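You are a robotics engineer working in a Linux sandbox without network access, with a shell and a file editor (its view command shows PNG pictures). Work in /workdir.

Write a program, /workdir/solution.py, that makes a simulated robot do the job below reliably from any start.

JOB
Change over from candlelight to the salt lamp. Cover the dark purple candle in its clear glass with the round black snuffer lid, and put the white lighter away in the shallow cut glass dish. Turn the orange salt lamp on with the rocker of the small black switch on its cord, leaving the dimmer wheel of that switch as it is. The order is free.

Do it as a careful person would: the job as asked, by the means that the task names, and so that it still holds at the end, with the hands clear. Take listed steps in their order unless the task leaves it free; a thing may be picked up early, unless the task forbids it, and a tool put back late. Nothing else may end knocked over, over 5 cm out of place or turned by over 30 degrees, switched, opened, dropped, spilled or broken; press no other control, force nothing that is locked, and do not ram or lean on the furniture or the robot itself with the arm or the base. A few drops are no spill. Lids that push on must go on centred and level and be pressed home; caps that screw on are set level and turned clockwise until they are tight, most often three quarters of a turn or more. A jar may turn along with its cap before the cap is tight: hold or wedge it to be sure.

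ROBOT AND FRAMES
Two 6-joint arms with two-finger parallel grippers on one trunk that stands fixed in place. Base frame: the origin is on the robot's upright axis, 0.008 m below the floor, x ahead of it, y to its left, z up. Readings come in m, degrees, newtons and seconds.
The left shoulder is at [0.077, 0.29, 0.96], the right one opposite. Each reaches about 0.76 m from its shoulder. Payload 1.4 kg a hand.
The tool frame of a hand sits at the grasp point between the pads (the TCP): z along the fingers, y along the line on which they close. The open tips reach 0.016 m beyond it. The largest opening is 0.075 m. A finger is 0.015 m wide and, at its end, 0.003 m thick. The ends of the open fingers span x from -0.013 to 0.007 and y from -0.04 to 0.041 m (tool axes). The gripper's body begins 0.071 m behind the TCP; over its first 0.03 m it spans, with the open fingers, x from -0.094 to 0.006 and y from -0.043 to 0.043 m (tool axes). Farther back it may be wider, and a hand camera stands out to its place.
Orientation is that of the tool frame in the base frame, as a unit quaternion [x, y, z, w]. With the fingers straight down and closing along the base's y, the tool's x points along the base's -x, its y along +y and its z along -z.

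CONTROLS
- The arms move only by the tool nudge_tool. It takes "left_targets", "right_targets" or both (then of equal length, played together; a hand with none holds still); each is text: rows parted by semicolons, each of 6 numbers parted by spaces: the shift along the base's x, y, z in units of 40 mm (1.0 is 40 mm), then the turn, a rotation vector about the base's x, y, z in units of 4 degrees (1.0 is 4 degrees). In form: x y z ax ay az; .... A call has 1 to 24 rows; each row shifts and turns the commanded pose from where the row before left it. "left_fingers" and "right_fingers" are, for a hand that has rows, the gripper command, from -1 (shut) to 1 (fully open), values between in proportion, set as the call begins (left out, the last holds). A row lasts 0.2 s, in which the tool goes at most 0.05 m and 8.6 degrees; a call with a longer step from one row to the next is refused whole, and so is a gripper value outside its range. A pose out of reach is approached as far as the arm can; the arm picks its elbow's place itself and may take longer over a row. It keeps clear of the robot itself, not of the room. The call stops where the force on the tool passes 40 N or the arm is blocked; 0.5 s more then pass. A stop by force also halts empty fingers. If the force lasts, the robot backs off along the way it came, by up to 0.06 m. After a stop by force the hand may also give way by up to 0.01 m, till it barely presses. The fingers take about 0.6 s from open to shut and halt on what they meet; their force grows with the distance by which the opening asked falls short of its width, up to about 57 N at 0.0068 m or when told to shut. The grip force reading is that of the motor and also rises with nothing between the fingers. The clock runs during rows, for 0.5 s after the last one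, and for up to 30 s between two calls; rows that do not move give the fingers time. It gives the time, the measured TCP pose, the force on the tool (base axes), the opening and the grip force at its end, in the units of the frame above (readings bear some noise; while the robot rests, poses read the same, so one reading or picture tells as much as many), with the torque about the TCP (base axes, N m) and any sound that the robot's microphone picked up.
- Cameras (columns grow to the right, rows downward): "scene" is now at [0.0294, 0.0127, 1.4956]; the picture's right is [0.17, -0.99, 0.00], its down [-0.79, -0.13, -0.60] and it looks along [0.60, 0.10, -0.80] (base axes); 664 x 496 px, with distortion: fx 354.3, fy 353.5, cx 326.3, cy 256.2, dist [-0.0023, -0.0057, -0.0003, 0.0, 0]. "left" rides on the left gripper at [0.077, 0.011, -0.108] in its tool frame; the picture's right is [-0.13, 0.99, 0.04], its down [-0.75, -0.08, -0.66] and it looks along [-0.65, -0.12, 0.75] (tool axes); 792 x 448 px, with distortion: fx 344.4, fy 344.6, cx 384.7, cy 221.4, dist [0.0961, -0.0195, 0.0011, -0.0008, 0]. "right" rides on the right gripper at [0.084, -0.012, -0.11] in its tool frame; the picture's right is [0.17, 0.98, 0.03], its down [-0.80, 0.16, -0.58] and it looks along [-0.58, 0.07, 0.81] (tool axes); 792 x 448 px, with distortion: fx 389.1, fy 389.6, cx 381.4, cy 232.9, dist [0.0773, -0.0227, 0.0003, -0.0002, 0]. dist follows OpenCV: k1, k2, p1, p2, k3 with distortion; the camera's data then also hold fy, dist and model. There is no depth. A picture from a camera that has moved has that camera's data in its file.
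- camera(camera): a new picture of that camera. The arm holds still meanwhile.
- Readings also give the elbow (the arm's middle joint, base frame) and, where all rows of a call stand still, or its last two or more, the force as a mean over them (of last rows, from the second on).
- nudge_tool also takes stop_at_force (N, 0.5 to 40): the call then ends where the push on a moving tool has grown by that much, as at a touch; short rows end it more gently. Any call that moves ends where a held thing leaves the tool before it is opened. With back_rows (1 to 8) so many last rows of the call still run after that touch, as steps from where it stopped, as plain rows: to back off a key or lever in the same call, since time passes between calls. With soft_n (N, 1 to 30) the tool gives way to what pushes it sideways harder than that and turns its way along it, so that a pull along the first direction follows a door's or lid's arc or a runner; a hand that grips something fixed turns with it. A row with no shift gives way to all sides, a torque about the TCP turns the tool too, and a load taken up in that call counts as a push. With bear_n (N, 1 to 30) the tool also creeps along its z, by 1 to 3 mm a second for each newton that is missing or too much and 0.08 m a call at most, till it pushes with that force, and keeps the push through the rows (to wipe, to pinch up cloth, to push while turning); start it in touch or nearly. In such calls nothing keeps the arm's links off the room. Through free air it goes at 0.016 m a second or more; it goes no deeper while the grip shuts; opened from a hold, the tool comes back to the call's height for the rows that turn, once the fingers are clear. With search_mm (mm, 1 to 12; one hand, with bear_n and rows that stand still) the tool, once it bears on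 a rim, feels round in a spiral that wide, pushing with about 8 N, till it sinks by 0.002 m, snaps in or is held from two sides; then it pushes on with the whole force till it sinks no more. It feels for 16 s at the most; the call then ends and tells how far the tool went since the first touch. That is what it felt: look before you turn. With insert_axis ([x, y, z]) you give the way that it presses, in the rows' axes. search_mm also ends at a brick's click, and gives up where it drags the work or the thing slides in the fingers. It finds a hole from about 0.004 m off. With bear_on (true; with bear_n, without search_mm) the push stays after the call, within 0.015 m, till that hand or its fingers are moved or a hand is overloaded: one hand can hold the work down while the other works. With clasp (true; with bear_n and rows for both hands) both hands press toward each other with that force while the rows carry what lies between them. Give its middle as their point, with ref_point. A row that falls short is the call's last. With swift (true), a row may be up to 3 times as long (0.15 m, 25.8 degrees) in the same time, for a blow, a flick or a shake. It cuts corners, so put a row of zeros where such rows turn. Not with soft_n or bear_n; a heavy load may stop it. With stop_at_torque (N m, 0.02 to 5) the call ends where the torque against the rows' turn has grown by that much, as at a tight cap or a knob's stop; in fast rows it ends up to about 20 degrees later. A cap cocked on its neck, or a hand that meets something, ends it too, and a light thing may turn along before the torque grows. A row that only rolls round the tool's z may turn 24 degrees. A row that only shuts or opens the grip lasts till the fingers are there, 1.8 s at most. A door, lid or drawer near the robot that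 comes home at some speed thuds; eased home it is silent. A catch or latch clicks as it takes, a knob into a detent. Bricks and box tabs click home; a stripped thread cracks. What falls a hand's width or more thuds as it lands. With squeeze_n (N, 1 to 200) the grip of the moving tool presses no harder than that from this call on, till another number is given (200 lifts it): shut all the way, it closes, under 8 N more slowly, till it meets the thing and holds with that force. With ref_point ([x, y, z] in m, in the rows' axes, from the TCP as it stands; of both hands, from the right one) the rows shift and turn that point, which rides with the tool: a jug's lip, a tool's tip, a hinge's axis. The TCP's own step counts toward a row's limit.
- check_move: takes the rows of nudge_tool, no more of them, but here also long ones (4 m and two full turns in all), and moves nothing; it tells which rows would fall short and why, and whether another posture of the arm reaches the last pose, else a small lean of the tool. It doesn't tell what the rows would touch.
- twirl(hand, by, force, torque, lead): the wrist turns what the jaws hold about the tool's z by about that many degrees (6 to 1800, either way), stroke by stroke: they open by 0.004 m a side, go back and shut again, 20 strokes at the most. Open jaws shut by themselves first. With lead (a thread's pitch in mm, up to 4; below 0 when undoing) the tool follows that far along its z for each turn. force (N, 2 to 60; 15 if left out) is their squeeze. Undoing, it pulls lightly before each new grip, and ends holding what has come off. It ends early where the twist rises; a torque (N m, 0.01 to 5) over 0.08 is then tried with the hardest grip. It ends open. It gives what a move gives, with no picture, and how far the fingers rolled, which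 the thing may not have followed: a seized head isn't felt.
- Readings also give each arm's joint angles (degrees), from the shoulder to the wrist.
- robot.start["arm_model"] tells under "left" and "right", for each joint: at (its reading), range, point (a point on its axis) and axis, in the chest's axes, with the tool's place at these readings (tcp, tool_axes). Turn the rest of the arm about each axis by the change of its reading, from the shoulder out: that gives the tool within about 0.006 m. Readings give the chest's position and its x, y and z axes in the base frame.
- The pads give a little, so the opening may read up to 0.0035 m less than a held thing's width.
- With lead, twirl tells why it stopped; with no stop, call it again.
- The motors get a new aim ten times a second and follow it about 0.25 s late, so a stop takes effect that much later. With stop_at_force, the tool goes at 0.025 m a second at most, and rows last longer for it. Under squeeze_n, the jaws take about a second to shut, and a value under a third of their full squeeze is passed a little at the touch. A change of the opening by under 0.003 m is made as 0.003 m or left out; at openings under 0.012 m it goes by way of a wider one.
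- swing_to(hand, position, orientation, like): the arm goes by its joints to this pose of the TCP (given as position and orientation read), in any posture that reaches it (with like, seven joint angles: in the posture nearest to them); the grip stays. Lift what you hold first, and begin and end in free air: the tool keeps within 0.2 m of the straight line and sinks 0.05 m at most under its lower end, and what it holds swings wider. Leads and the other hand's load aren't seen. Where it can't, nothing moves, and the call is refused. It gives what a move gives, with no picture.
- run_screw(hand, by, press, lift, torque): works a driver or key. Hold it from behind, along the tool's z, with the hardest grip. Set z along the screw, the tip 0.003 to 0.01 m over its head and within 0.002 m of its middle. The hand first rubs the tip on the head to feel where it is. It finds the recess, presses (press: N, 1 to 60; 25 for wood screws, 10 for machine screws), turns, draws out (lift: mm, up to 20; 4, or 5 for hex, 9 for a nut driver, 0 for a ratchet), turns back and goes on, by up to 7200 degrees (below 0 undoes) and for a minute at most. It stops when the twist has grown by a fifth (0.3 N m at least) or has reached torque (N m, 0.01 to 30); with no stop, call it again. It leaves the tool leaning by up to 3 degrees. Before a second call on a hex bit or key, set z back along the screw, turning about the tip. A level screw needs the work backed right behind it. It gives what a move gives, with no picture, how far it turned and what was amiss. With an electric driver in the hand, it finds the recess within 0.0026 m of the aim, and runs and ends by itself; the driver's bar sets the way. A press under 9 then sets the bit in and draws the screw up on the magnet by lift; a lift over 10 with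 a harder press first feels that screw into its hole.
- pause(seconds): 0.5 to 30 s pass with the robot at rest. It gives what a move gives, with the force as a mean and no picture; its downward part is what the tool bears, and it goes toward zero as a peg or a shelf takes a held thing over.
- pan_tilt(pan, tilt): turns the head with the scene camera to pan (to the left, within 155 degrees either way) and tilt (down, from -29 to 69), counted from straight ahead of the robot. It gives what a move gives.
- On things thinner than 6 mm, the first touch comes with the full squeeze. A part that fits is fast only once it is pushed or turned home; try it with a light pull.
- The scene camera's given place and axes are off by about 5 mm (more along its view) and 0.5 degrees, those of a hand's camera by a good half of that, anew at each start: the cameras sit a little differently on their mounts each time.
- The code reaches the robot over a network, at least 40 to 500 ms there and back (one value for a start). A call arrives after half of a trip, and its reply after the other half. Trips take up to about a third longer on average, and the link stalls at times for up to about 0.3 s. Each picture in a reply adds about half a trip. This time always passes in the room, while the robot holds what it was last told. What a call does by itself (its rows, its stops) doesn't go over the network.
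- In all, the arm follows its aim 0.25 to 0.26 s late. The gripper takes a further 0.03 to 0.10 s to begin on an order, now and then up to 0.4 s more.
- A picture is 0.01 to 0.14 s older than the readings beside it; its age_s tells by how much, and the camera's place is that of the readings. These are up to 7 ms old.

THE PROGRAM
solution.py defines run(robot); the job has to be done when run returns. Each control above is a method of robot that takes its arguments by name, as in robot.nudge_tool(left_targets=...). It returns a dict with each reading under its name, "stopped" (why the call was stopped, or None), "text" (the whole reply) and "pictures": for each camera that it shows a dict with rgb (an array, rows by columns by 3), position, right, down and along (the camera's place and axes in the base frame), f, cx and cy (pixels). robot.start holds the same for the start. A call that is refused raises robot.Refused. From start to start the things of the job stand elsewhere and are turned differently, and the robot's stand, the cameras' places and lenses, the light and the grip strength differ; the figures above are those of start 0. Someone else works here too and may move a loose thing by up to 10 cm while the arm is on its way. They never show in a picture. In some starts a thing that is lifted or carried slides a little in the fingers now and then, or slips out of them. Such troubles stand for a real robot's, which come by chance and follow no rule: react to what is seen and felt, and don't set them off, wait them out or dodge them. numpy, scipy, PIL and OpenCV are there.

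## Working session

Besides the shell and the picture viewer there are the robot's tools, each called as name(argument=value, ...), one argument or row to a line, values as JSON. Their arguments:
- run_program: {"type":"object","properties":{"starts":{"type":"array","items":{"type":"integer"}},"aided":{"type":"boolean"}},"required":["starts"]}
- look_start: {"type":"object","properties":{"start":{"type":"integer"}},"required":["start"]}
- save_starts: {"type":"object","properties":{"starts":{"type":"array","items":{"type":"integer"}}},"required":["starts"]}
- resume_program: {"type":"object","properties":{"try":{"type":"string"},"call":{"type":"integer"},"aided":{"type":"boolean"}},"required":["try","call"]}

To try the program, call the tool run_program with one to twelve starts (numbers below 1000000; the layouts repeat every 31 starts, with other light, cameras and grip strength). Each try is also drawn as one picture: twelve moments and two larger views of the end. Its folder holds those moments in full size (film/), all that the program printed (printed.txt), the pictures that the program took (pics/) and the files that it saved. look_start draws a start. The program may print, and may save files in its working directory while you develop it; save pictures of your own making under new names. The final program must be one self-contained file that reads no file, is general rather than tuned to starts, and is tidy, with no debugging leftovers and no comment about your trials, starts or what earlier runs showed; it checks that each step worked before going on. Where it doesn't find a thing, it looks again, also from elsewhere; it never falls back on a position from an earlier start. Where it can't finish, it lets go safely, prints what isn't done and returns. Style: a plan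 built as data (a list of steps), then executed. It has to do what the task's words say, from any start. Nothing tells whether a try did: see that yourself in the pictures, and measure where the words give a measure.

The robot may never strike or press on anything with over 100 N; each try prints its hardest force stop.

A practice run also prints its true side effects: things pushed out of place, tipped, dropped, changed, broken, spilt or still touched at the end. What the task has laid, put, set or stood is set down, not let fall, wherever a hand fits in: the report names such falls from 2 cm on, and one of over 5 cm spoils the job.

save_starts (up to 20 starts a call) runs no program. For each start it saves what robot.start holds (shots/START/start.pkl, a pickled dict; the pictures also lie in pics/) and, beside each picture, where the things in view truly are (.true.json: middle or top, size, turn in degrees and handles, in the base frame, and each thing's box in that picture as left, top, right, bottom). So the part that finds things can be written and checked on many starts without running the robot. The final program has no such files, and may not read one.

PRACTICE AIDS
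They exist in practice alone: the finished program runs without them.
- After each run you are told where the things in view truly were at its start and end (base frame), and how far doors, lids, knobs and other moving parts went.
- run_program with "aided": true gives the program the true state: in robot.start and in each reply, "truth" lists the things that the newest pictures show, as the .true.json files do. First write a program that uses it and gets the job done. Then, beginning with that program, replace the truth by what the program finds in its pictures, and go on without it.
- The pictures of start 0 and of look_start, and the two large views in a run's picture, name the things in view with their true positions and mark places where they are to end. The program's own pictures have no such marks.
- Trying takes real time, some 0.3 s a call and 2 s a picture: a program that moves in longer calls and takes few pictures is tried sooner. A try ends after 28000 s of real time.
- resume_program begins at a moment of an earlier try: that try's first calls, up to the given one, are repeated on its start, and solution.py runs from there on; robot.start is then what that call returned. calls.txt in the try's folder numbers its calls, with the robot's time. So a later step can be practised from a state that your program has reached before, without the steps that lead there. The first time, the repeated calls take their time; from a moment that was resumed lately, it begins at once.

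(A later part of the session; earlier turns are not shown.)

```bash
cd /workdir && cat src/e_motion.py src/f_eyes.py
```

```text
# ---------------------------------------------------------------------------
# Moving an arm. Poses and joint angles are the true ones, not those that are read.
# ---------------------------------------------------------------------------

BACKLASH = np.array([0.07, 0, 0, 0, 0, 0])


class Setback(Exception):
    """A step could not be carried through this time."""


class Hold(NamedTuple):
    """What a hand holds, with the tool's pose in that thing's frame."""
    name: str
    position: np.ndarray
    axes: np.ndarray


class Link:
    """Calls the robot and keeps its newest readings."""

    def __init__(self, robot):
        self.robot, self.state, self.calls = robot, dict(robot.start), 0

    def call(self, name, **arguments):
        try:
            reply = getattr(self.robot, name)(**arguments)
        except self.robot.Refused as refusal:
            raise Setback(f"{name} was refused: {refusal}") from refusal
        self.state.update(reply)
        self.calls += 1
        return reply


class Arm:
    def __init__(self, link, side, calibration):
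        self.link, self.side, self.calibration = link, side, calibration
        self.camera = HandCamera(link.state, side)
        self.aim, self.lead = self.read_pose(), np.zeros(6)
        self.slack, self.grip, self.hold = 0.0, FULL_OPENING, None
        self.goal = self.pose()

    def read(self, name):
        return np.array(self.link.state[f"{self.side}_{name}"])

    def read_pose(self):
        return self.read("position"), Rotation.from_quat(self.read("orientation")).as_matrix()

    def read_joints(self):
        j, sign = self.read("joint angles"), 1 if self.side == "right" else -1
        return np.array([sign * j[0], j[1], j[3], j[4], sign * (90 - j[5]), sign * j[6]])

    def truly(self, q):
        return true_joints(self.side, q, self.calibration.fix[self.side]) + self.slack

    def as_read(self, q):
        """The readings at which the joints truly stand at q."""
        read = q
        for _ in range(10):
            read = read + 0.7 * (q - self.truly(read))
        return read

    def joints(self):
        return self.truly(self.read_joints())

    def pose(self):
        p, R = self.read_pose()
        model_p, model_R = forward(self.side, np.array([self.read_joints(), self.joints()]))
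        return p + model_p[1] - model_p[0], model_R[1] @ model_R[0].T @ R

    def solve(self, p, R):
        return inverse(self.side, p, R)

    def limits(self):
        offsets = self.calibration.fix[self.side][OFFSETS]
        low = JOINT_LOW + offsets
        low[2] = max(JOINT_LOW[2], self.truly(STRETCHED)[2])
        return low, JOINT_HIGH + offsets

    def margin(self, q):
        """Degrees left to the nearest end of a joint's range."""
        low, high = self.limits()
        return np.minimum(q - low, high - q).min(-1)

    def load(self):
        """The corners of the held thing in tool axes."""
        if not self.hold:
            return np.zeros((0, 3))
        return (Thing(self.hold.name).corners() - self.hold.position) @ self.hold.axes

    def carried(self):
        """The held thing where it is now."""
        p, R = self.pose()
        frame = R @ self.hold.axes.T
        foot = p - frame @ self.hold.position
        return Thing(self.hold.name, [*foot[:2], bearing(frame[:, 0])], foot[2], frame[2, 0])

    def hand(self):
        return np.r_[hand_spheres(self.read("opening")), np.pad(self.load(), ((0, 0), (0, 1)))]

    def follow(self, path, pace=0.04, rest=0, lead=0):
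        """Goes along a closely spaced joint path, `pace` metres to a row, then rests some rows.

        The motors' aim runs ahead of the path by the arm's lead, which grows by `lead` on the way."""
        leads = self.lead + np.linspace(0, 1, len(path) + 1)[1:, None] * lead
        p, R = forward(self.side, self.as_read(path + leads))
        p, R = np.r_[[self.aim[0]], p], np.r_[[self.aim[1]], R]
        effort = np.maximum(norm(np.diff(p, axis=0)) / pace,
                            norm(rotvec(R[1:] @ np.swapaxes(R[:-1], 1, 2))) / (150 * pace))
        clock = np.r_[0, np.cumsum(effort + 1e-9)]
        times = np.linspace(0, clock[-1], int(clock[-1]) + 2)
        p = np.transpose([np.interp(times, clock, axis) for axis in p.T])
        R = Slerp(clock, Rotation.from_matrix(R))(times)
        rows = np.c_[np.diff(p, axis=0) / 0.04, (R[1:] * R[:-1].inv()).as_rotvec(degrees=True) / 4]
        self.aim, self.goal = (p[-1], R[-1].as_matrix()), forward(self.side, path[-1])
        self.lead = leads[-1]
        return self.play(np.r_[rows, np.zeros((rest, 6))])

    def play(self, rows):
        for first in range(0, len(rows), 24):
            yaw = self.read_joints()[0]
            text = "; ".join(" ".join(f"{v:.4f}" for v in row) for row in rows[first:first + 24])
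            reply = self.link.call("nudge_tool", **{
                f"{self.side}_targets": text, f"{self.side}_fingers": 2 * self.grip / FULL_OPENING - 1})
            self.slack = np.clip(self.slack + yaw - self.read_joints()[0], -BACKLASH, BACKLASH)
            if reply["stopped"]:
                self.aim, self.goal, self.lead = self.read_pose(), self.pose(), np.zeros(6)
                raise Setback(f"the {self.side} arm was stopped: {reply['stopped']}")
        return reply

    def way_to(self, point, axes, count):
        """Evenly spaced poses from the goal to a new one."""
        p, R = self.goal
        share = np.linspace(0, 1, count + 1)[1:, None]
        swing = np.zeros(3) if axes is None else rotvec(axes @ R.T)
        return p + share * (point - p), spin(share * swing) @ R

    def line(self, point, axes=None, pace=0.012, lead=0):
        self.follow(self.solve(*self.way_to(point, axes, 8)), pace, lead=lead)

    def creep(self, point, axes=None):
        """Goes straight to a pose in short legs, leading each joint on by what it lags."""
        count = int(norm(point - self.goal[0]) / 0.011) + 1
        for leg, stop in enumerate(zip(*self.way_to(point, axes, count))):
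            lead = self.lead + 0.55 * (leg > 0) * (self.solve(*self.goal) - self.solve(*self.pose()))
            self.line(*stop, 0.006, np.clip(lead, -1.5, 1.5) - self.lead)

    def rise(self, height):
        self.line(self.goal[0] + height * UP, lead=-self.lead)

    def bear(self, force):
        """Adds a push straight down at the fingertips, by winding up the soft joints."""
        p, R = forward(self.side, self.solve(*self.goal) + 0.01 * np.eye(7, 6, -1))
        height = (p + R @ [0.003, 0, TIP])[:, 2]
        torques = force * (height[0] - height[1:]) / np.radians(0.01)
        return self.follow(np.tile(self.solve(*self.goal), (12, 1)), 0.012, 2,
                           torques * (MOTOR_GIVE + LINK_GIVE))

    def fingers(self, opening):
        self.grip = opening
        self.play(np.zeros((1, 6)))
        return self.read("opening")

    def route(self, room, target):
        """The joint path to a posture that best weighs its length against close passes."""
        ends = np.array([self.joints(), target])
        lifts = [[0, -up, fold, up - fold, 0, 0] for up, fold in
                 ((5, 0), (10, 0), (18, 0), (30, 0), (15, 15), (25, 20), (45, 35))]
        folded = np.c_[ends[:, :1], np.tile(FOLDED[1:5], (2, 1)), ends[:, 5:]]
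        vias = np.r_[(ends[:, None] + lifts).reshape(-1, 6), folded]
        nodes = np.r_[ends, np.clip(vias, *self.limits())]
        a, b = np.triu_indices(len(nodes), 1)
        legs = np.linspace(nodes[a], nodes[b], 25, axis=1)
        gaps = room.clearance(self, legs, self.hand())
        length = np.maximum(norm(np.diff(forward(self.side, legs)[0], axis=1)).sum(1),
                            abs(nodes[a] - nodes[b]).max(1) / 300)
        costs = np.zeros((len(nodes),) * 2)
        costs[a, b] = 0.03 + length * (1 + (np.maximum(0.04 - gaps, 0) / 0.02) ** 4).mean(1)
        costs[a, b] *= gaps.min(1) >= min(0.008, *gaps[0, [0, -1]] - 0.002)
        before, stops = dijkstra(costs, False, 1, True)[1], [0]
        if before[0] < 0:
            raise Setback(f"there is no free way for the {self.side} arm")
        while stops[-1] != 1:
            stops.append(before[stops[-1]])
        return np.concatenate([np.linspace(nodes[i], nodes[j], 40) for i, j in zip(stops, stops[1:])])

    def travel(self, room, target, pace=0.04):
        try:
            self.follow(self.route(room, target)[1:], pace, 1, -self.lead)
        except Setback:
            if self.hold or room.clearance(self, self.joints(), self.hand()) < 0.025:
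                raise
            self.follow(self.route(room, target)[1:], pace / 2, 1, -self.lead)

    def fold(self, room, yaw):
        target = self.truly(np.r_[yaw, FOLDED[1:]])
        if abs(target - self.joints()).max() > 6:
            self.travel(room, target)

    def look(self):
        picture = self.link.call("camera", camera=self.side)["pictures"][self.side]
        view = View(self.side, picture, self.read_joints(), self.slack)
        view.free = self.camera.unmasked(self.read("opening"), self.load())
        self.calibration.place(view)
        return view


# ---------------------------------------------------------------------------
# Looking: the survey of the table, and finding a thing again.
# ---------------------------------------------------------------------------

TABLE_GUESS = 0.76
SITES = {"lid": "candle", "lighter": "dish"}
# The lighter is longer than the dish's floor: one end goes down inside, the other lies on the rim.
LEAN, LEAN_HEIGHT, LEAN_OFFSET = 10, 0.018, 0.015
# How a thing can lie on its site, as (height, slope).
SEATS = {"lid": [(GLASS_HEIGHT, 0)],
         "lighter": [(DISH_HEIGHT, 0), (LEAN_HEIGHT, np.radians(LEAN)), (LEAN_HEIGHT, -np.radians(LEAN))]}


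def around(point, radius):
    return point + np.r_[np.zeros((2, 3)), radius * heading(np.arange(0, 360, 60))]


def vantage(arm, q, targets, screens, border):
    """The place of the hand's camera at each posture, and how freely it shows each target."""
    p, R = forward(arm.side, q)
    eye = p + R @ arm.camera.place
    sight = targets - eye[:, None]
    free = np.pad(arm.camera.unmasked(arm.read("opening"), arm.load()).astype(np.uint8), 1)
    inset = np.clip(cv2.distanceTransform(free, cv2.DIST_L2, 3) / border, 0, 1)
    worth = sample(inset, arm.camera.pixels(sight @ R @ arm.camera.axes))
    for screen in screens:
        rays = np.linspace(targets - 0.05 * sight, targets - 0.6 * sight, 8)
        worth *= screen.distance(rays).min(0) > 0.003
    return eye, worth


def lookouts(arm, room, targets, screens, count, distance, stretched):
    """Postures from which the hand's camera shows the targets well, each from a new side."""
    yaw, straight = bearing(targets.mean(0) - ARM_BASE[arm.side]), arm.limits()[0][2]
    ranges = [(yaw - 30, yaw + 30), *([(55, 100), (straight, straight + 5)] if stretched else
                                      [(-25, 80), (45, 125)]), (0, 86), (-35, 35), (-100, 100)]
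    q = np.random.default_rng(arm.link.calls).uniform(*np.transpose(ranges), (100000, 6))
    p, R = forward(arm.side, q)
    usable = (arm.margin(q) > 0) & ((p + R @ arm.camera.place)[:, 2] > targets[:, 2].mean() + 0.14)
    if arm.hold:
        usable &= (R[:, 2] @ arm.hold.axes[2] > 0.8) & (room.from_edge(p) > 0.04)
        usable &= p[:, 2] < room.table + 0.17
    q = q[usable][:9000]
    eye, worth = vantage(arm, q, targets, screens, 50)
    sight = targets - eye[:, None]
    worth *= np.minimum(distance / norm(sight), 1) * np.sqrt(np.maximum(-unit(sight)[..., 2], 0))
    best = np.argsort(-worth.sum(1))[:6000]
    best = best[room.clearance(arm, q[best], arm.hand()) > 0.035]
    q, eye, worth = q[best], eye[best], worth[best]
    chosen, shown, novelty = [], np.zeros(len(targets)), np.ones(len(q))
    for _ in range(min(count, len(q))):
        pick = ((worth / (0.5 + shown)).sum(1) * novelty).argmax()
        chosen.append(q[pick])
        shown += worth[pick]
        novelty *= 1 - np.exp(-(norm(eye - eye[pick]) / 0.09) ** 2)
        novelty *= 1 - 0.5 * np.exp(-((q[:, 5] - q[pick, 5]) / 35) ** 2)
    return sorted(chosen, key=lambda posture: posture[5])


def last_lookout(arm, room, thing, screens, posture):
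    """A posture close to the given one from which the hand's camera shows most of a thing."""
    changes = np.random.default_rng(0).normal(0, [0, 6, 10, 8, 3, 4], (3000, 6))
    q = posture + changes * np.linspace(0, 1, len(changes))[:, None]
    worth = 2 * vantage(arm, q, thing.corners(0.004), screens, 12)[1].mean(1)
    worth -= 4 * norm(forward(arm.side, q)[0] - forward(arm.side, posture)[0]) + norm(q - posture) / 200
    worth -= 15 * np.maximum(0.03 - room.clearance(arm, q, arm.hand()), 0) + (arm.margin(q) < 0)
    return q[worth.argmax()]


class Scene:
    """The robot's arms and cameras, and what it knows of the table."""

    def __init__(self, robot):
        self.link = Link(robot)
        self.calibration = Calibration(TABLE_GUESS)
        self.arms = [Arm(self.link, side, self.calibration) for side in SIDES]
        self.things, self.unsure, self.room = {}, set(), None
        self.workers, self.active = [], None

    @property
    def table(self):
        return self.calibration.table

    def look_with_head(self, pan=None):
        if pan is not None:
            self.link.call("pan_tilt", pan=float(pan), tilt=50)
        view = View("scene", self.link.call("camera", camera="scene")["pictures"]["scene"])
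        self.calibration.place(view)
        for arm in self.arms:
            centres, radii = arm_spheres(arm.side, arm.joints(), arm.hand())
            sizes = 1.2 * (radii + 0.014) * view.focal[0] / norm(centres - view.position)
            for at, size in zip(view.project(centres).astype(int), sizes):
                cv2.circle(view.free, at.tolist(), int(size), 0, -1)
        return view

    def open_arms(self):
        """Lifts both hands and swings them out of the head camera's view."""
        for arm, yaw in zip(self.arms, (80, -80)):
            q = arm.joints()
            raised, aside = (np.r_[angle, FOLDED[1:]] for angle in (q[0], yaw))
            arm.follow(np.r_[np.linspace(q, raised, 20), np.linspace(raised, aside, 40)])

    def glance(self):
        """Finds the part of the table where lamp, candle and lid stand together."""
        ahead, best = self.link.state["head pan, tilt"][0], (0, {})
        for pan in ahead + np.array([0, 45, -45, 90, -90]):
            view = self.look_with_head(np.clip(pan, -150, 150))
            for score, candle in candidates(KINDS["candle"], [view], 0.5 * heading(pan), 0.5, self.table):
                found = {"candle": candle}
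                for name in ("lid", "lamp"):
                    for more, pose in candidates(KINDS[name], [view], candle, 0.35, self.table)[:1]:
                        score, found[name] = score + more, pose
                best = max(best, (score, found), key=lambda entry: entry[0])
            if best[0] > 2.0:
                break
        if not best[1]:
            raise Setback("the things are nowhere in sight")
        self.room = Room({name: Thing(name, pose, self.table) for name, pose in best[1].items()},
                         self.table)

    def use(self, arm):
        """Folds the other arm out of the way."""
        for other in self.workers:
            if other is not arm:
                away = 35 if other.side == "left" else -35
                other.fold(self.room, bearing(self.room.centre - ARM_BASE[other.side]) + away)
        self.active = arm
        return arm

    def look_around(self, arm, targets, count, distance, screens=(), stretched=False):
        views = []
        for posture in lookouts(arm, self.room, targets, screens, count, distance, stretched):
            self.use(arm).travel(self.room, posture)
            views.append(arm.look())
        return views

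    def survey(self):
        """Looks the table over from all sides, calibrates the arms on it and finds the things."""
        self.open_arms()
        self.glance()
        centre = self.room.centre
        views = [self.look_with_head(bearing(centre))]
        targets = np.concatenate([around(thing.foot, 0.11) for thing in self.room.things.values()])
        for arm in self.arms:
            if norm((centre - ARM_BASE[arm.side])[:2]) < 0.75:
                self.workers.append(arm)
                own = self.look_around(arm, targets, 7, 0.3)
                self.calibration.pin_fingers(arm.side, arm.camera, own)
                views += own
        self.calibration.add(views, centre, 0.3, SURVEY_STAGES)
        self.take_stock(views)
        targets = np.concatenate([around(thing.foot, 0.07) for thing in self.things.values()])
        more = [view for arm in reversed(self.workers)
                for view in self.look_around(arm, targets, 3, 0.25, self.screens("table"), True)]
        self.calibration.add(more, centre, 0.3, SURVEY_STAGES[1:])
        self.take_stock(views + more)

    def take_stock(self, views):
        self.things = {}
        for name in KINDS:
            near, radius = (self.things["lamp"].foot, 0.18) if name == "switch" else (self.room.centre, 0.35)
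            self.things[name] = self.find(name, views, near, radius) or self.search(name, near)
        self.room = Room(self.things, self.table, views)

    def screens(self, name):
        """The tall things behind which the named one may be hidden."""
        if name in TALL + ("lid",):
            return []
        return [self.things[tall] for tall in TALL if tall in self.things]

    def unhidden(self, name, views):
        return [view.past([thing.corners(-0.003) for thing in self.screens(name)]) for view in views]

    def is_vacant(self, name, pose):
        """Whether there is table at a place, with no other thing on it."""
        foot = np.r_[pose[:2], self.table]
        return self.room.from_edge(foot) >= 0 and all(
            thing.distance(foot) > 0.005 for other, thing in self.things.items()
            if other != name and other not in self.unsure and thing.foot[2] < self.table + 0.003)

    def find(self, name, views, near, radius):
        """The thing as the views show it round a place, on the table or on its site; else None."""
        views, kind = self.unhidden(name, views), KINDS[name]
        guesses = [(kind, pose, self.table) for _, pose in candidates(kind, views, near, radius, self.table)
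                   if self.is_vacant(name, pose)][:2]
        for height, slope in SEATS.get(name, []):
            site, z = self.things[SITES[name]].foot, self.table + height
            seated = kind._replace(slope=slope, least=0.62)
            guesses += [(seated, pose, z) for _, pose in candidates(seated, views, site, 0.03, z)[:1]]
        best, thing = 0, None
        for kind, pose, z in guesses:
            pose = refine(kind, views, pose, z)
            score = rate(kind, views, pose[None], z)[0]
            if score > max(best, kind.least):
                best, thing = score, Thing(name, pose, z, kind.slope)
        if thing and name == "switch":
            marks = [white_mark(views, thing.point([x, 0, DIAL_TOP])) for x in (DIAL_PLACE, -DIAL_PLACE)]
            thing.yaw += 180 * np.argmax(marks)
        return thing

    def inspect(self, name, near):
        """The thing as close views from several sides show it round a place; else None."""
        views = self.look_around(self.active, around(near, 0.04), 3, 0.2, self.screens(name))
        return self.find(name, views, near, 0.06) if views else None

    def search(self, name, near):
        """Looks for a thing from new places, over ever more of the table."""
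        views = [self.look_with_head()]
        for spread in (0.09, 0.16, 0.24):
            for arm in sorted(self.workers, key=lambda arm: arm is not self.active):
                if arm is self.active or not self.active.hold:
                    views += self.look_around(arm, around(near, spread), 3, 0.3, self.screens(name))
                    guess = self.find(name, views, near, spread + 0.06)
                    if guess and (thing := self.inspect(name, guess.foot)):
                        return thing
        raise Setback(f"the {name} is nowhere in sight")

    def locate(self, name):
        """A thing at its present place; it is looked at afresh if it may have moved."""
        if name in self.unsure:
            near = self.things[name].foot
            self.things[name] = self.inspect(name, near) or self.search(name, near)
            self.unsure.remove(name)
        return self.things[name]

    def sight_offset(self, name, view):
        """How far a thing seems to lie from its known place, across the line of sight.

        None if the view does not show it there."""
        thing, views = self.things[name], self.unhidden(name, [view])
        kind = KINDS[name]._replace(slope=thing.slope)
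        across = np.linalg.svd([thing.foot - view.position])[2][1:]
        offset = np.zeros(3)
        for span, steps, fine in ((0.01, 11, False), (0.003, 7, True), (0.001, 7, True), (0, 1, False)):
            offsets = offset + np.stack(mesh(*[np.linspace(-span, span, steps)] * 2), 1) @ across
            scores = rate(kind, views, thing.pose + offsets * [1, 1, 0], thing.foot[2] + offsets[:, 2], fine)
            offset = offsets[scores.argmax()]
        return offset if scores.max() > 0.9 * kind.least and norm(offset) < 0.01 else None

    def lamp_glows(self):
        """Lit from within, the salt shows neither shade nor mottling."""
        points = self.things["lamp"].point(np.stack(mesh(
            [-0.02, 0, 0.02], [-0.02, 0, 0.02], np.linspace(0.04, 0.14, 11)), 1))
        view = self.look_with_head()
        if view.sees(points).mean() < 0.9:
            self.use(None)
            view = self.look_with_head()
        if view.sees(points).mean() < 0.3:
            raise Setback("the lamp is hidden")
        low, high = np.percentile(sample(view.light, view.project(points[view.sees(points)])), [15, 85])
        return high < 1.12 * low
```

```bash
cd /workdir && cat src/g_plans.py; cat dev/run.py dev/logger.py
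```

```text
# ---------------------------------------------------------------------------
# Choosing how to take, set down, push and press.
# ---------------------------------------------------------------------------

PAD = np.array([-0.002, 0, 0.009])
HOVER, LEAST_GAP, NEVER = 0.05, 0.006, 1e4
TILTS = np.r_[np.arange(-30, 20, 7), np.arange(24, 43, 4), np.arange(43, 54, 2.5)]
HELD_WIDTH = {"lid": 2 * KNOB_RADIUS, "lighter": LIGHTER_SIZE[1]}
TIP_HEIGHT = {"lid": 0.008, "lighter": 0.0}
RELEASE, RELAY = 0.012, 10


class Move(NamedTuple):
    """A tool pose for one arm, with the cost of all that goes with it."""
    cost: float
    arm: Arm
    position: np.ndarray
    axes: np.ndarray
    opening: float = 0.0
    end: tuple = None


class Grips(NamedTuple):
    """Many tool poses in a thing's own frame."""
    cost: np.ndarray
    position: np.ndarray
    axes: np.ndarray
    opening: np.ndarray
    askew: np.ndarray
    bank: np.ndarray

    def only(self, chosen):
        return Grips(*(field[chosen] for field in self))

    def placed(self, poses, z):
        """The tool poses, were the thing at each of these poses."""
        frames = turn(2, poses[:, 2])[:, None]
        feet = np.c_[poses[:, :2], np.full(len(poses), z)]
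        return feet[:, None] + rotate(frames, self.position), frames @ self.axes


def tool_axes(toward, tilt, bank=0, roll=0):
    """The fingers lean from straight down toward a bearing; unbanked, they close level."""
    return turn(2, toward) @ turn(0, bank) @ turn(1, -tilt) @ FINGERS_DOWN @ turn(2, roll)


def lowest_tip(R, opening=0.0):
    """The lowest place on the fingertips, counted from the TCP."""
    tips = hand_spheres(opening)[:12, :3] @ np.swapaxes(R, -1, -2)
    share = np.exp(-tips[..., 2:] / 0.0005)
    return (tips * share).sum(-2) / share.sum(-2)


def strain(arm, room, p, R, opening, ignore):
    """How awkward it is to come down on each pose; NEVER where it cannot be done."""
    q = arm.solve(p, R)
    margin = np.minimum(arm.margin(q), arm.margin(arm.solve(p + HOVER * UP, R)) + 6)
    gap = np.zeros(margin.shape)
    for width in np.unique(opening):
        reached = np.argwhere((margin > 0) & (opening == width))
        for part in np.array_split(reached, len(reached) // 5000 + 1):
            gap[tuple(part.T)] = room.clearance(arm, q[tuple(part.T)], hand_spheres(width), ignore)
    cost = (np.maximum(15 - margin, 0) / 10) ** 2 + (np.maximum(0.03 - gap, 0) / 0.012) ** 2
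    return np.where(gap > LEAST_GAP, cost + (q[..., 4] / 60) ** 2 + (q[..., 5] / 200) ** 2, NEVER)


def cheapest(moves):
    return min(moves, key=lambda move: move.cost, default=Move(NEVER, None, None, None))


def plan_setting(arm, room, hold):
    """The best way to set a thing on its site."""
    name, site = hold.name, room.things[SITES[hold.name]]
    if name == "lid":
        yaw, pitch, bank = mesh(np.arange(0, 360, 6), [0, -5, 5], [0])
        feet = site.foot + np.outer(GLASS_HEIGHT + 0.0003 * abs(pitch), UP)
        cost, ignore = 0.8 * abs(pitch), (name,)
    else:
        yaw, end, slant, bank = mesh(site.yaw + np.arange(0, 360, 9), [1, -1], [LEAN, 0], [0, -10, 10])
        feet = site.foot + LEAN_HEIGHT * UP + LEAN_OFFSET * end[:, None] * heading(yaw)
        cost = abs(wrap(yaw - site.yaw - 45, 90)) / 20 + (LEAN - slant) / 10 + abs(bank) / 6
        pitch, ignore = -end * slant, (name, site.name)
    frames = turn(2, yaw) @ turn(1, pitch) @ turn(0, bank)
    p, R, opening = feet + frames @ hold.position, frames @ hold.axes, HELD_WIDTH[name] + RELEASE
    cost = cost + strain(arm, room, p, R, opening, ignore)
    return Move(cost.min(), arm, p[cost.argmin()], R[cost.argmin()], opening)


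def pinches(name, tilt, along, toward, askew=0, bank=0):
    """Tool poses in a thing's frame for a grip that far along it."""
    R = tool_axes(toward + askew, tilt, bank)
    p = np.multiply.outer(along, [1, 0, 0]) - R @ PAD
    p[..., 2] = TIP_HEIGHT[name] - lowest_tip(R, HELD_WIDTH[name])[..., 2]
    return p, R


def grips_for(arm, room, name):
    """All grips on a thing, dearer if they cannot also set it on its site.

    Fingers that come askew turn the lighter straight as they close."""
    reaches = [0] if name == "lid" else [0, -0.011, -0.022, -0.033, 0.011, 0.022]
    tilts, reaches = mesh(TILTS, reaches)
    settings = np.array([plan_setting(arm, room, Hold(name, *pinches(name, tilt, reach, 0))).cost
                         for tilt, reach in zip(tilts, reaches)])
    if name == "lid":
        hold, toward, askew, bank = mesh(np.arange(len(tilts)), np.arange(0, 360, 6), [0], [0])
    else:
        hold, toward, askew, bank = mesh(np.arange(len(tilts)), [0, 180], np.arange(-45, 46, 9), [0, -12, 12])
    tilt, along = tilts[hold], reaches[hold] * heading(toward)[:, 0]
    cost = (np.minimum(settings[hold], RELAY) + (tilt / 40) ** 2 + (along / 0.017) ** 2
            + (askew / 20) ** 2 + abs(bank) / 5)
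    opening = np.minimum(HELD_WIDTH[name] + 0.02 + 0.0007 * abs(askew), FULL_OPENING)
    grips = Grips(cost, *pinches(name, tilt, along, toward, askew, bank), opening, askew, bank)
    return grips.only(along < LIGHTER_NECK)


def grip_costs(arm, room, thing, grips, poses):
    p, R = grips.placed(poses, thing.foot[2])
    ignore = (thing.name, "dish") if thing.name == "lighter" and room.is_raised(thing) else (thing.name,)
    return grips.cost + strain(arm, room, p, R, grips.opening, ignore), p, R


def plan_taking(choices, room, thing):
    moves = []
    for arm, grips in choices.items():
        (cost,), (p,), (R,) = grip_costs(arm, room, thing, grips, thing.pose[None])
        best = cost.argmin()
        moves.append(Move(cost[best], arm, p[best], R[best], grips.opening[best]))
    return cheapest(moves)


def pokes(arm, point, swings, tilts, rolls):
    """Tool axes for touching a point with shut fingers, and their tilts."""
    swing, tilt, roll = mesh(swings, tilts, rolls)
    return tool_axes(bearing(point - ARM_BASE[arm.side]) + swing, tilt, roll=roll), tilt


def plan_press(arms, room, point):
    moves = []
    for arm in arms:
        R, tilt = pokes(arm, point, np.arange(-60, 61, 10), np.arange(0, 61, 2), np.arange(-110, 111, 10))
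        p = point - lowest_tip(R)
        cost = (tilt / 30) ** 2 + strain(arm, room, p - 0.004 * UP, R, 0, ("switch",))
        fingers = p[:, None] + hand_spheres(0)[:, :3] @ np.swapaxes(R, 1, 2)
        from_dial = norm(fingers - room.things["switch"].point([DIAL_PLACE, 0, DIAL_TOP])).min(1)
        cost += (np.maximum(0.03 - from_dial, 0) / 0.008) ** 2
        moves.append(Move(cost.min(), arm, p[cost.argmin()], R[cost.argmin()]))
    return cheapest(moves)


def room_for(room, thing, poses):
    """The gap to other things and to the table's edge, were the thing at each pose."""
    rim = Thing(thing.name).corners()[:16]
    rim = np.unique(np.linspace(rim, np.roll(rim, 1, 0), 2 if thing.name == "lid" else 7).reshape(-1, 3), axis=0)
    points = (poses * [1, 1, 0] + (room.table + 0.004) * UP)[..., None, :] + rim @ turn(2, -poses[..., 2])
    return np.minimum(room.distance(points, (thing.name,)), room.from_edge(points) - 0.004).min(-1)


def handy_poses(choices, room, thing):
    """The free poses round a thing from which it could be taken, and what that would cost."""
    steps = np.arange(-0.18, 0.181, 0.015)
    yaws = [0] if thing.name == "lid" else np.arange(-90, 90, 18)
    poses = thing.pose + np.stack(mesh(steps, steps, yaws), 1)
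    poses = poses[room_for(room, thing, poses) > 0.007]
    lying = Thing(thing.name, thing.pose, room.table)
    cost = np.min([grip_costs(arm, room, lying, grips.only((grips.bank == 0) & (grips.askew % 36 == 0)),
                              poses)[0].min(1) for arm, grips in choices.items()], 0)
    return poses[cost < NEVER], cost[cost < NEVER]


def plan_parking(arm, choices, room):
    """The best way to set the held thing on the table, to be taken afresh from there."""
    thing = arm.carried()
    spots, worth = handy_poses(choices, room, thing)
    if not len(spots):
        return cheapest([])
    worth += np.maximum(0.025 - room_for(room, thing, spots), 0) / 0.004
    spot, yaw = mesh(np.argsort(worth)[:300], np.arange(0, 360, 10 if thing.name == "lid" else 180))
    frames, opening = turn(2, spots[spot, 2] + yaw), HELD_WIDTH[thing.name] + RELEASE
    p, R = spots[spot] * [1, 1, 0] + room.table * UP + frames @ arm.hold.position, frames @ arm.hold.axes
    cost = worth[spot] + strain(arm, room, p, R, opening, (thing.name,))
    return Move(cost.min(), arm, p[cost.argmin()], R[cost.argmin()], opening)


def pushed(thing, contact, shift):
    """The poses that a thing passes when a finger pushes it at one place."""
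    poses, step = [thing.pose], shift / 8
    for _ in range(8):
        lever = turn(2, poses[-1][2]) @ contact
        angle = np.cross(lever, step)[2] / (0.033 ** 2 + lever @ lever)
        poses.append(poses[-1] + step - angle * np.cross(UP, lever) + np.degrees(angle) * UP)
    return np.array(poses)


def pushes(arm, room, thing):
    """Ways to set shut fingers beside a thing and shove it, each with the pose that it ends in."""
    R, tilt = pokes(arm, thing.foot, np.arange(-60, 61, 10), np.r_[10, 22, 32, np.arange(40, 65, 3)],
                    np.arange(-110, 111, 10))
    fingers = hand_spheres(0)[:24, :3]
    fingers = np.linspace(fingers[:-6], fingers[6:], 8).reshape(-1, 3) @ np.swapaxes(R, 1, 2)
    tip = lowest_tip(R)
    low = fingers[..., 2] < tip[:, 2:] + 0.005
    if thing.name == "lid":
        rim = ring(KNOB_RADIUS, 0, 0, 12)
    else:
        end, half, _ = LIGHTER_SIZE / 2
        rim = np.r_[flanks(-end, end, half, 0, 0, 5), end_face(-end, -1, [0], 0, 0), end_face(end, 1, [0], 0, 0)]
    outward = unit((thing.foot - ARM_BASE[arm.side]) * [1, 1, 0])
    for place in rim:
        contact, inward = np.r_[place[:2], 0], thing.yaw + bearing(-place[2:4])
        front = fingers[np.arange(len(R)), np.where(low, fingers @ heading(inward), -1).argmax(1)]
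        p = thing.point(contact) - 0.004 * heading(inward) - np.c_[front[:, :2], tip[:, 2]]
        p[:, 2] += TIP_HEIGHT[thing.name] + 0.003
        first = (tilt / 50) ** 2 + strain(arm, room, p, R, 0, (thing.name,))
        best = np.argsort(first)[:min(60, (first < NEVER).sum())]
        for way, length in zip(*mesh(inward + np.arange(-30, 31, 15), [0.015, 0.03, 0.045, 0.06])):
            shift = length * heading(way)
            poses = pushed(thing, contact, shift)
            gaps = room_for(room, thing, poses)
            if (not len(best) or abs(way - inward - poses[-1, 2] + thing.yaw) > 40
                    or gaps.min() < min(0.007, gaps[0] - 0.002)):
                continue
            # The fingers may swing about the wrist on the way, so that the hand keeps its place.
            swings = spin(np.outer([0, 0.5, 1], np.cross(outward, UP)) * 330 * (shift @ outward))
            axes = swings[:, None] @ R[best]
            ends = p[best] + tip[best] + shift - lowest_tip(axes)
            last = strain(arm, room, ends, axes, 0, (thing.name,))
            cost = np.maximum(first[best], last + 1)
            swing, k = np.unravel_index(cost.argmin(), cost.shape)
            if cost.min() < NEVER:
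                yield Move(3 + 0.4 * cost.min(), arm, p[best[k]], R[best[k]], 0,
                           (ends[swing, k], axes[swing, k], poses[-1]))


def plan_push(choices, room, thing):
    """The shove that best brings a thing toward where it can be taken."""
    goals, worth = handy_poses(choices, room, thing)
    moves = []
    for arm in choices:
        for move in pushes(arm, room, thing):
            miss = goals - move.end[2]
            left = np.hypot(norm(miss[:, :2]), 0.0005 * wrap(miss[:, 2], 180) * (thing.name != "lid"))
            moves.append(move._replace(cost=move.cost + np.min(worth + 200 * left, initial=NEVER)))
    return cheapest(moves)


def run(robot):
    import traceback
    SPY.append(Spy(robot)); sc=Scene(SPY[0])
    try: work(sc)
    except Exception: traceback.print_exc()
    finally: dump(sc,notes=NOTES); print(len(SPY[0].log),'calls',len(VIEWS),'views',round(_tm.process_time()),'cpu s')
import pickle as _pk,time as _tm
class Spy:
    def __init__(s,robot):
        s._r=robot; s.Refused=robot.Refused; s.start=robot.start; s.log=[s._cp('start',{},robot.start)]
    def _cp(s,n,kw,r):
        r=dict(r); r['call']=n; r['args']=kw
        r['pictures']={k:dict(v) for k,v in (r.get('pictures') or {}).items()} if n=='start' else {}
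        return r
    def __getattr__(s,n):
        def f(**kw):
            r=getattr(s._r,n)(**kw); s.log.append(s._cp(n,kw,r)); return r
        return f
    def truth(s):
        T={}
        for r in s.log: T.update({t['name']:t for t in r.get('truth') or []})
        return T
VIEWS=[];SPY=[]
_vi=View.__init__
def _vinit(s,camera,picture,*a,**k):
    _vi(s,camera,picture,*a,**k); s.ncall=len(SPY[0].log)-1 if SPY else 0; VIEWS.append(s)
View.__init__=_vinit
def _vd(v):
    d=dict(v.__dict__); d['channels']={}; d['light']=None; d['free']=np.packbits(v.free>.5); d['rgb']=cv2.imencode('.png',v.rgb)[1]; return d
def dump(sc,**extra):
    cal=sc.calibration
    _pk.dump(dict(log=SPY[0].log,views=[_vd(v) for v in VIEWS],fix=cal.fix,table=cal.table,survey=[VIEWS.index(v) for v in cal.views if v in VIEWS],
       place={a.side:a.camera.place for a in sc.arms},workers=[a.side for a in sc.workers],
       things={n:(t.pose,t.foot[2]) for n,t in (sc.room.things if sc.room else {}).items()},**extra),open('log.pkl','wb'))
NOTES=[]
def note(*a):
    NOTES.append((len(SPY[0].log)-1,len(VIEWS)-1)+a)
def _wrap(owner,name,fmt):
    f=getattr(owner,name) if owner else globals()[name]
    def g(*a,**k):
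        t=_tm.process_time(); r=f(*a,**k)
        x=fmt(r,*a,**k)
        if x is not None: note(name,x,round(_tm.process_time()-t,1))
        return r
    if owner: setattr(owner,name,g)
    else: globals()[name]=g
def _mv(m,*a,**k):
    if m.cost>=NEVER: return 'NONE'
    return dict(side=m.arm.side[0],cost=round(float(m.cost),1),tilt=int(np.degrees(np.arccos(-m.axes[2,2]))),q=m.arm.solve(m.position,m.axes).round(),end=None if m.end is None else m.end[2].round(3))
for _n in('plan_taking','plan_push','plan_press','plan_parking'): _wrap(None,_n,_mv)
_wrap(None,'plan_setting',lambda m,arm,room,hold:_mv(m) if hold is arm.hold else None)
_wrap(Scene,'find',lambda r,s,n,v,*a:(n,None if r is None else np.r_[r.foot.round(4),round(r.yaw,1),round(r.slope,3)],len(v),None if r is None else round(float(rate(KINDS[n]._replace(slope=r.slope),s.unhidden(n,v),r.pose[None],r.foot[2])[0]),2)))
_wrap(Scene,'sight_offset',lambda r,s,n,v:(n,None if r is None else (r*1000).round(1)))
_wrap(Scene,'lamp_glows',lambda r,s:bool(r))
_wrap(Arm,'follow',lambda r,s,*a,**k:(s.side,s.goal[0].round(4),((s.pose()[0]-s.goal[0])*1000).round(1),s.lead.round(1))+((s.carried().point([0,0,.013 if s.hold.name=='lid' else .006]).round(4),) if s.hold else ()))
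_wrap(Arm,'fingers',lambda r,s,o:(round(o,3),float(r)) if o==0 and r>.002 else None)
def _sb(s,*a): note('SETBACK',a); Exception.__init__(s,*a)
Setback.__init__=_sb
```

```bash
cd /workdir && cat src/h_job.py
```

```text
# ---------------------------------------------------------------------------
# The job.
# ---------------------------------------------------------------------------

AWKWARD = 12
ROCKER_TOP, ROCKER_SPOTS = 0.0165, (-0.022, -0.019, -0.0245)


def hover_over(scene, move, name):
    """Goes over a pose, with a last look at the named thing on the way.

    Returns the shift by which that look corrects the thing's place."""
    if move.cost >= NEVER:
        raise Setback(f"the {name} is out of reach")
    arm, known = scene.use(move.arm), scene.things[name]
    if not arm.hold and abs(arm.grip - move.opening) > 0.002:
        arm.fingers(move.opening)
    posture = arm.solve(move.position + HOVER * UP, move.axes)
    arm.travel(scene.room, last_lookout(arm, scene.room, known, scene.screens(name), posture))
    shift = scene.sight_offset(name, arm.look())
    if shift is None and name not in FIXED:
        scene.unsure.add(name)
        if norm(scene.locate(name).foot - known.foot) > 0.005:
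            raise Setback(f"the {name} is no longer where it was")
    arm.travel(scene.room, posture, 0.02)
    return scene.things[name].foot - known.foot if shift is None else shift


def touch_down(arm, position):
    """Lowers the tool till it rests lightly at a position, anew if it lands beside it."""
    aim = position
    for tries_left in (2, 1, 0):
        arm.creep(aim + 0.005 * UP)
        lead = arm.lead
        arm.line(aim - 0.002 * UP, pace=0.004)
        if arm.pose()[0][2] > aim[2] + 0.001:
            arm.bear(1.5)
        miss = (arm.pose()[0] - position) * [1, 1, 0]
        if norm(miss) < 0.003 or not tries_left:
            return
        aim = aim - 0.7 * miss
        arm.line(aim + 0.025 * UP, lead=lead - arm.lead)


def push(scene, name, move):
    arm, (position, axes, pose) = move.arm, move.end
    shift = hover_over(scene, move, name)
    scene.unsure.add(name)
    arm.creep(move.position + shift)
    arm.creep(position + shift, axes)
    scene.things[name] = Thing(name, pose, scene.table)
    arm.line(arm.goal[0] + 0.005 * unit(move.position - position))
    arm.rise(HOVER)


def still_holds(arm):
    return abs(arm.read("opening") - HELD_WIDTH[arm.hold.name]) < 0.6 * HELD_WIDTH[arm.hold.name]


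def take(scene, name, move):
    arm = move.arm
    position = move.position + hover_over(scene, move, name)
    thing = scene.things[name]
    scene.unsure.add(name)
    touch_down(arm, position + (0.002 * UP if name == "lid" else 0))
    arm.fingers(0)
    p, R = arm.pose()
    yaw = thing.yaw + wrap(bearing(np.cross(R[:, 1], UP)) - thing.yaw, 180)
    pad = (move.position + p - position + R @ PAD - thing.foot) @ turn(2, yaw)
    axes = turn(2, -yaw) @ R
    arm.hold = Hold(name, pad * [1, 0, 1] - axes @ PAD, axes)
    del scene.things[name]
    if still_holds(arm):
        arm.rise(HOVER)
    if not still_holds(arm):
        raise Setback(f"the fingers do not hold the {name}")


def let_go(scene, arm):
    thing, arm.hold = arm.carried(), None
    scene.things[thing.name] = thing
    arm.fingers(HELD_WIDTH[thing.name] + RELEASE)
    arm.rise(HOVER)


def park(scene, arm):
    """Sets the held thing on a free part of the table."""
    choices = {worker: grips_for(worker, scene.room, arm.hold.name) for worker in scene.workers}
    move = plan_parking(arm, choices, scene.room)
    if move.cost >= NEVER:
        raise Setback(f"there is no room to set the {arm.hold.name} down")
    arm.travel(scene.room, arm.solve(move.position + HOVER * UP, move.axes))
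    touch_down(arm, move.position)
    let_go(scene, arm)


def put(scene, name):
    """Brings a thing to its site, or at least to where it is easier to take."""
    thing, room = scene.locate(name), scene.room
    choices = {arm: grips_for(arm, room, name) for arm in scene.workers}
    move = plan_taking(choices, room, thing)
    if move.cost > AWKWARD and not room.is_raised(thing):
        shove = plan_push(choices, room, thing)
        if shove.cost < min(move.cost - 1, NEVER):
            return push(scene, name, shove)
    take(scene, name, move)
    return deliver(scene, move.arm)


def deliver(scene, arm):
    """Sets the held thing on its site, or on the table if this hold does not allow that."""
    site = scene.locate(SITES[arm.hold.name])
    move = plan_setting(arm, scene.room, arm.hold)
    if move.cost > RELAY + 4:
        return park(scene, arm)
    position = move.position + hover_over(scene, move, site.name)
    if not still_holds(arm):
        raise Setback(f"the {arm.hold.name} has slipped away")
    touch_down(arm, position)
    return let_go(scene, arm)


def put_away(scene, name, attempt):
    if scene.active and scene.active.hold:
        deliver(scene, scene.active)
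    else:
        put(scene, name)


def is_put_away(scene, name):
    if name not in scene.things:
        return False
    site, thing = scene.locate(SITES[name]), scene.locate(name)
    off_centre = norm((thing.foot - site.foot)[:2])
    if name == "lid":
        return scene.room.is_raised(thing) and off_centre < 0.006
    return thing.slope != 0 and off_centre < 0.021


def press_rocker(scene, name, attempt):
    """Bears down on the rocker's outer end, harder and harder, till it clicks over."""
    spot = [ROCKER_SPOTS[attempt % len(ROCKER_SPOTS)], 0, ROCKER_TOP]
    move = plan_press(scene.workers, scene.room, scene.locate(name).point(spot))
    arm, position = move.arm, move.position + hover_over(scene, move, name)
    touch_down(arm, position + 0.001 * UP)
    lead, tip = arm.lead, lowest_tip(move.axes) @ move.axes
    for force in [1.5] * 6 + [3] * 7:
        clicked = arm.bear(force).get("heard")
        p, R = arm.pose()
        drift = p + R @ tip - position - move.axes @ tip
        if clicked or norm(drift[:2]) > 0.006 or drift[2] < -0.009:
            break
    arm.line(arm.goal[0], lead=lead - arm.lead)
    arm.rise(HOVER)


def is_lit(scene, name):
    return scene.lamp_glows()


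def recover(scene):
    """After a setback: notes what has left the fingers, and lifts the hand clear."""
    arm = scene.active
    if arm and arm.hold and not still_holds(arm):
        thing, arm.hold = arm.carried(), None
        scene.things[thing.name] = Thing(thing.name, thing.pose, scene.table)
        arm.fingers(min(arm.read("opening") + RELEASE, FULL_OPENING))
    if arm and scene.room.clearance(arm, arm.joints(), arm.hand()) < 0.02:
        arm.rise(HOVER)


class Step(NamedTuple):
    title: str
    thing: str
    act: Callable
    is_done: Callable
    attempts: int


PLAN = [
    Step("put the lighter in the dish", "lighter", put_away, is_put_away, 12),
    Step("turn the lamp on", "switch", press_rocker, is_lit, 3),
    Step("cover the candle", "lid", put_away, is_put_away, 8),
]


def guarded(action, *arguments):
    """The action's result, or None after a setback."""
    try:
        return action(*arguments)
    except Setback as setback:
        print(f"Setback: {setback}")
        return None


def carry_out(scene, step):
    """Works at a step till it is seen to be done."""
    for attempt in range(step.attempts):
        try:
            if step.is_done(scene, step.thing):
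                return True
            step.act(scene, step.thing, attempt)
        except Setback as setback:
            print(f"Setback: {setback}")
            guarded(recover, scene)
    if scene.active and scene.active.hold:
        guarded(park, scene, scene.active)
    return guarded(step.is_done, scene, step.thing)


def work(scene):
    scene.survey()
    done = [carry_out(scene, step) for step in PLAN]
    guarded(scene.use, None)
    for step, ok in zip(PLAN, done):
        if not ok:
            print(f"Not done: {step.title}")
```

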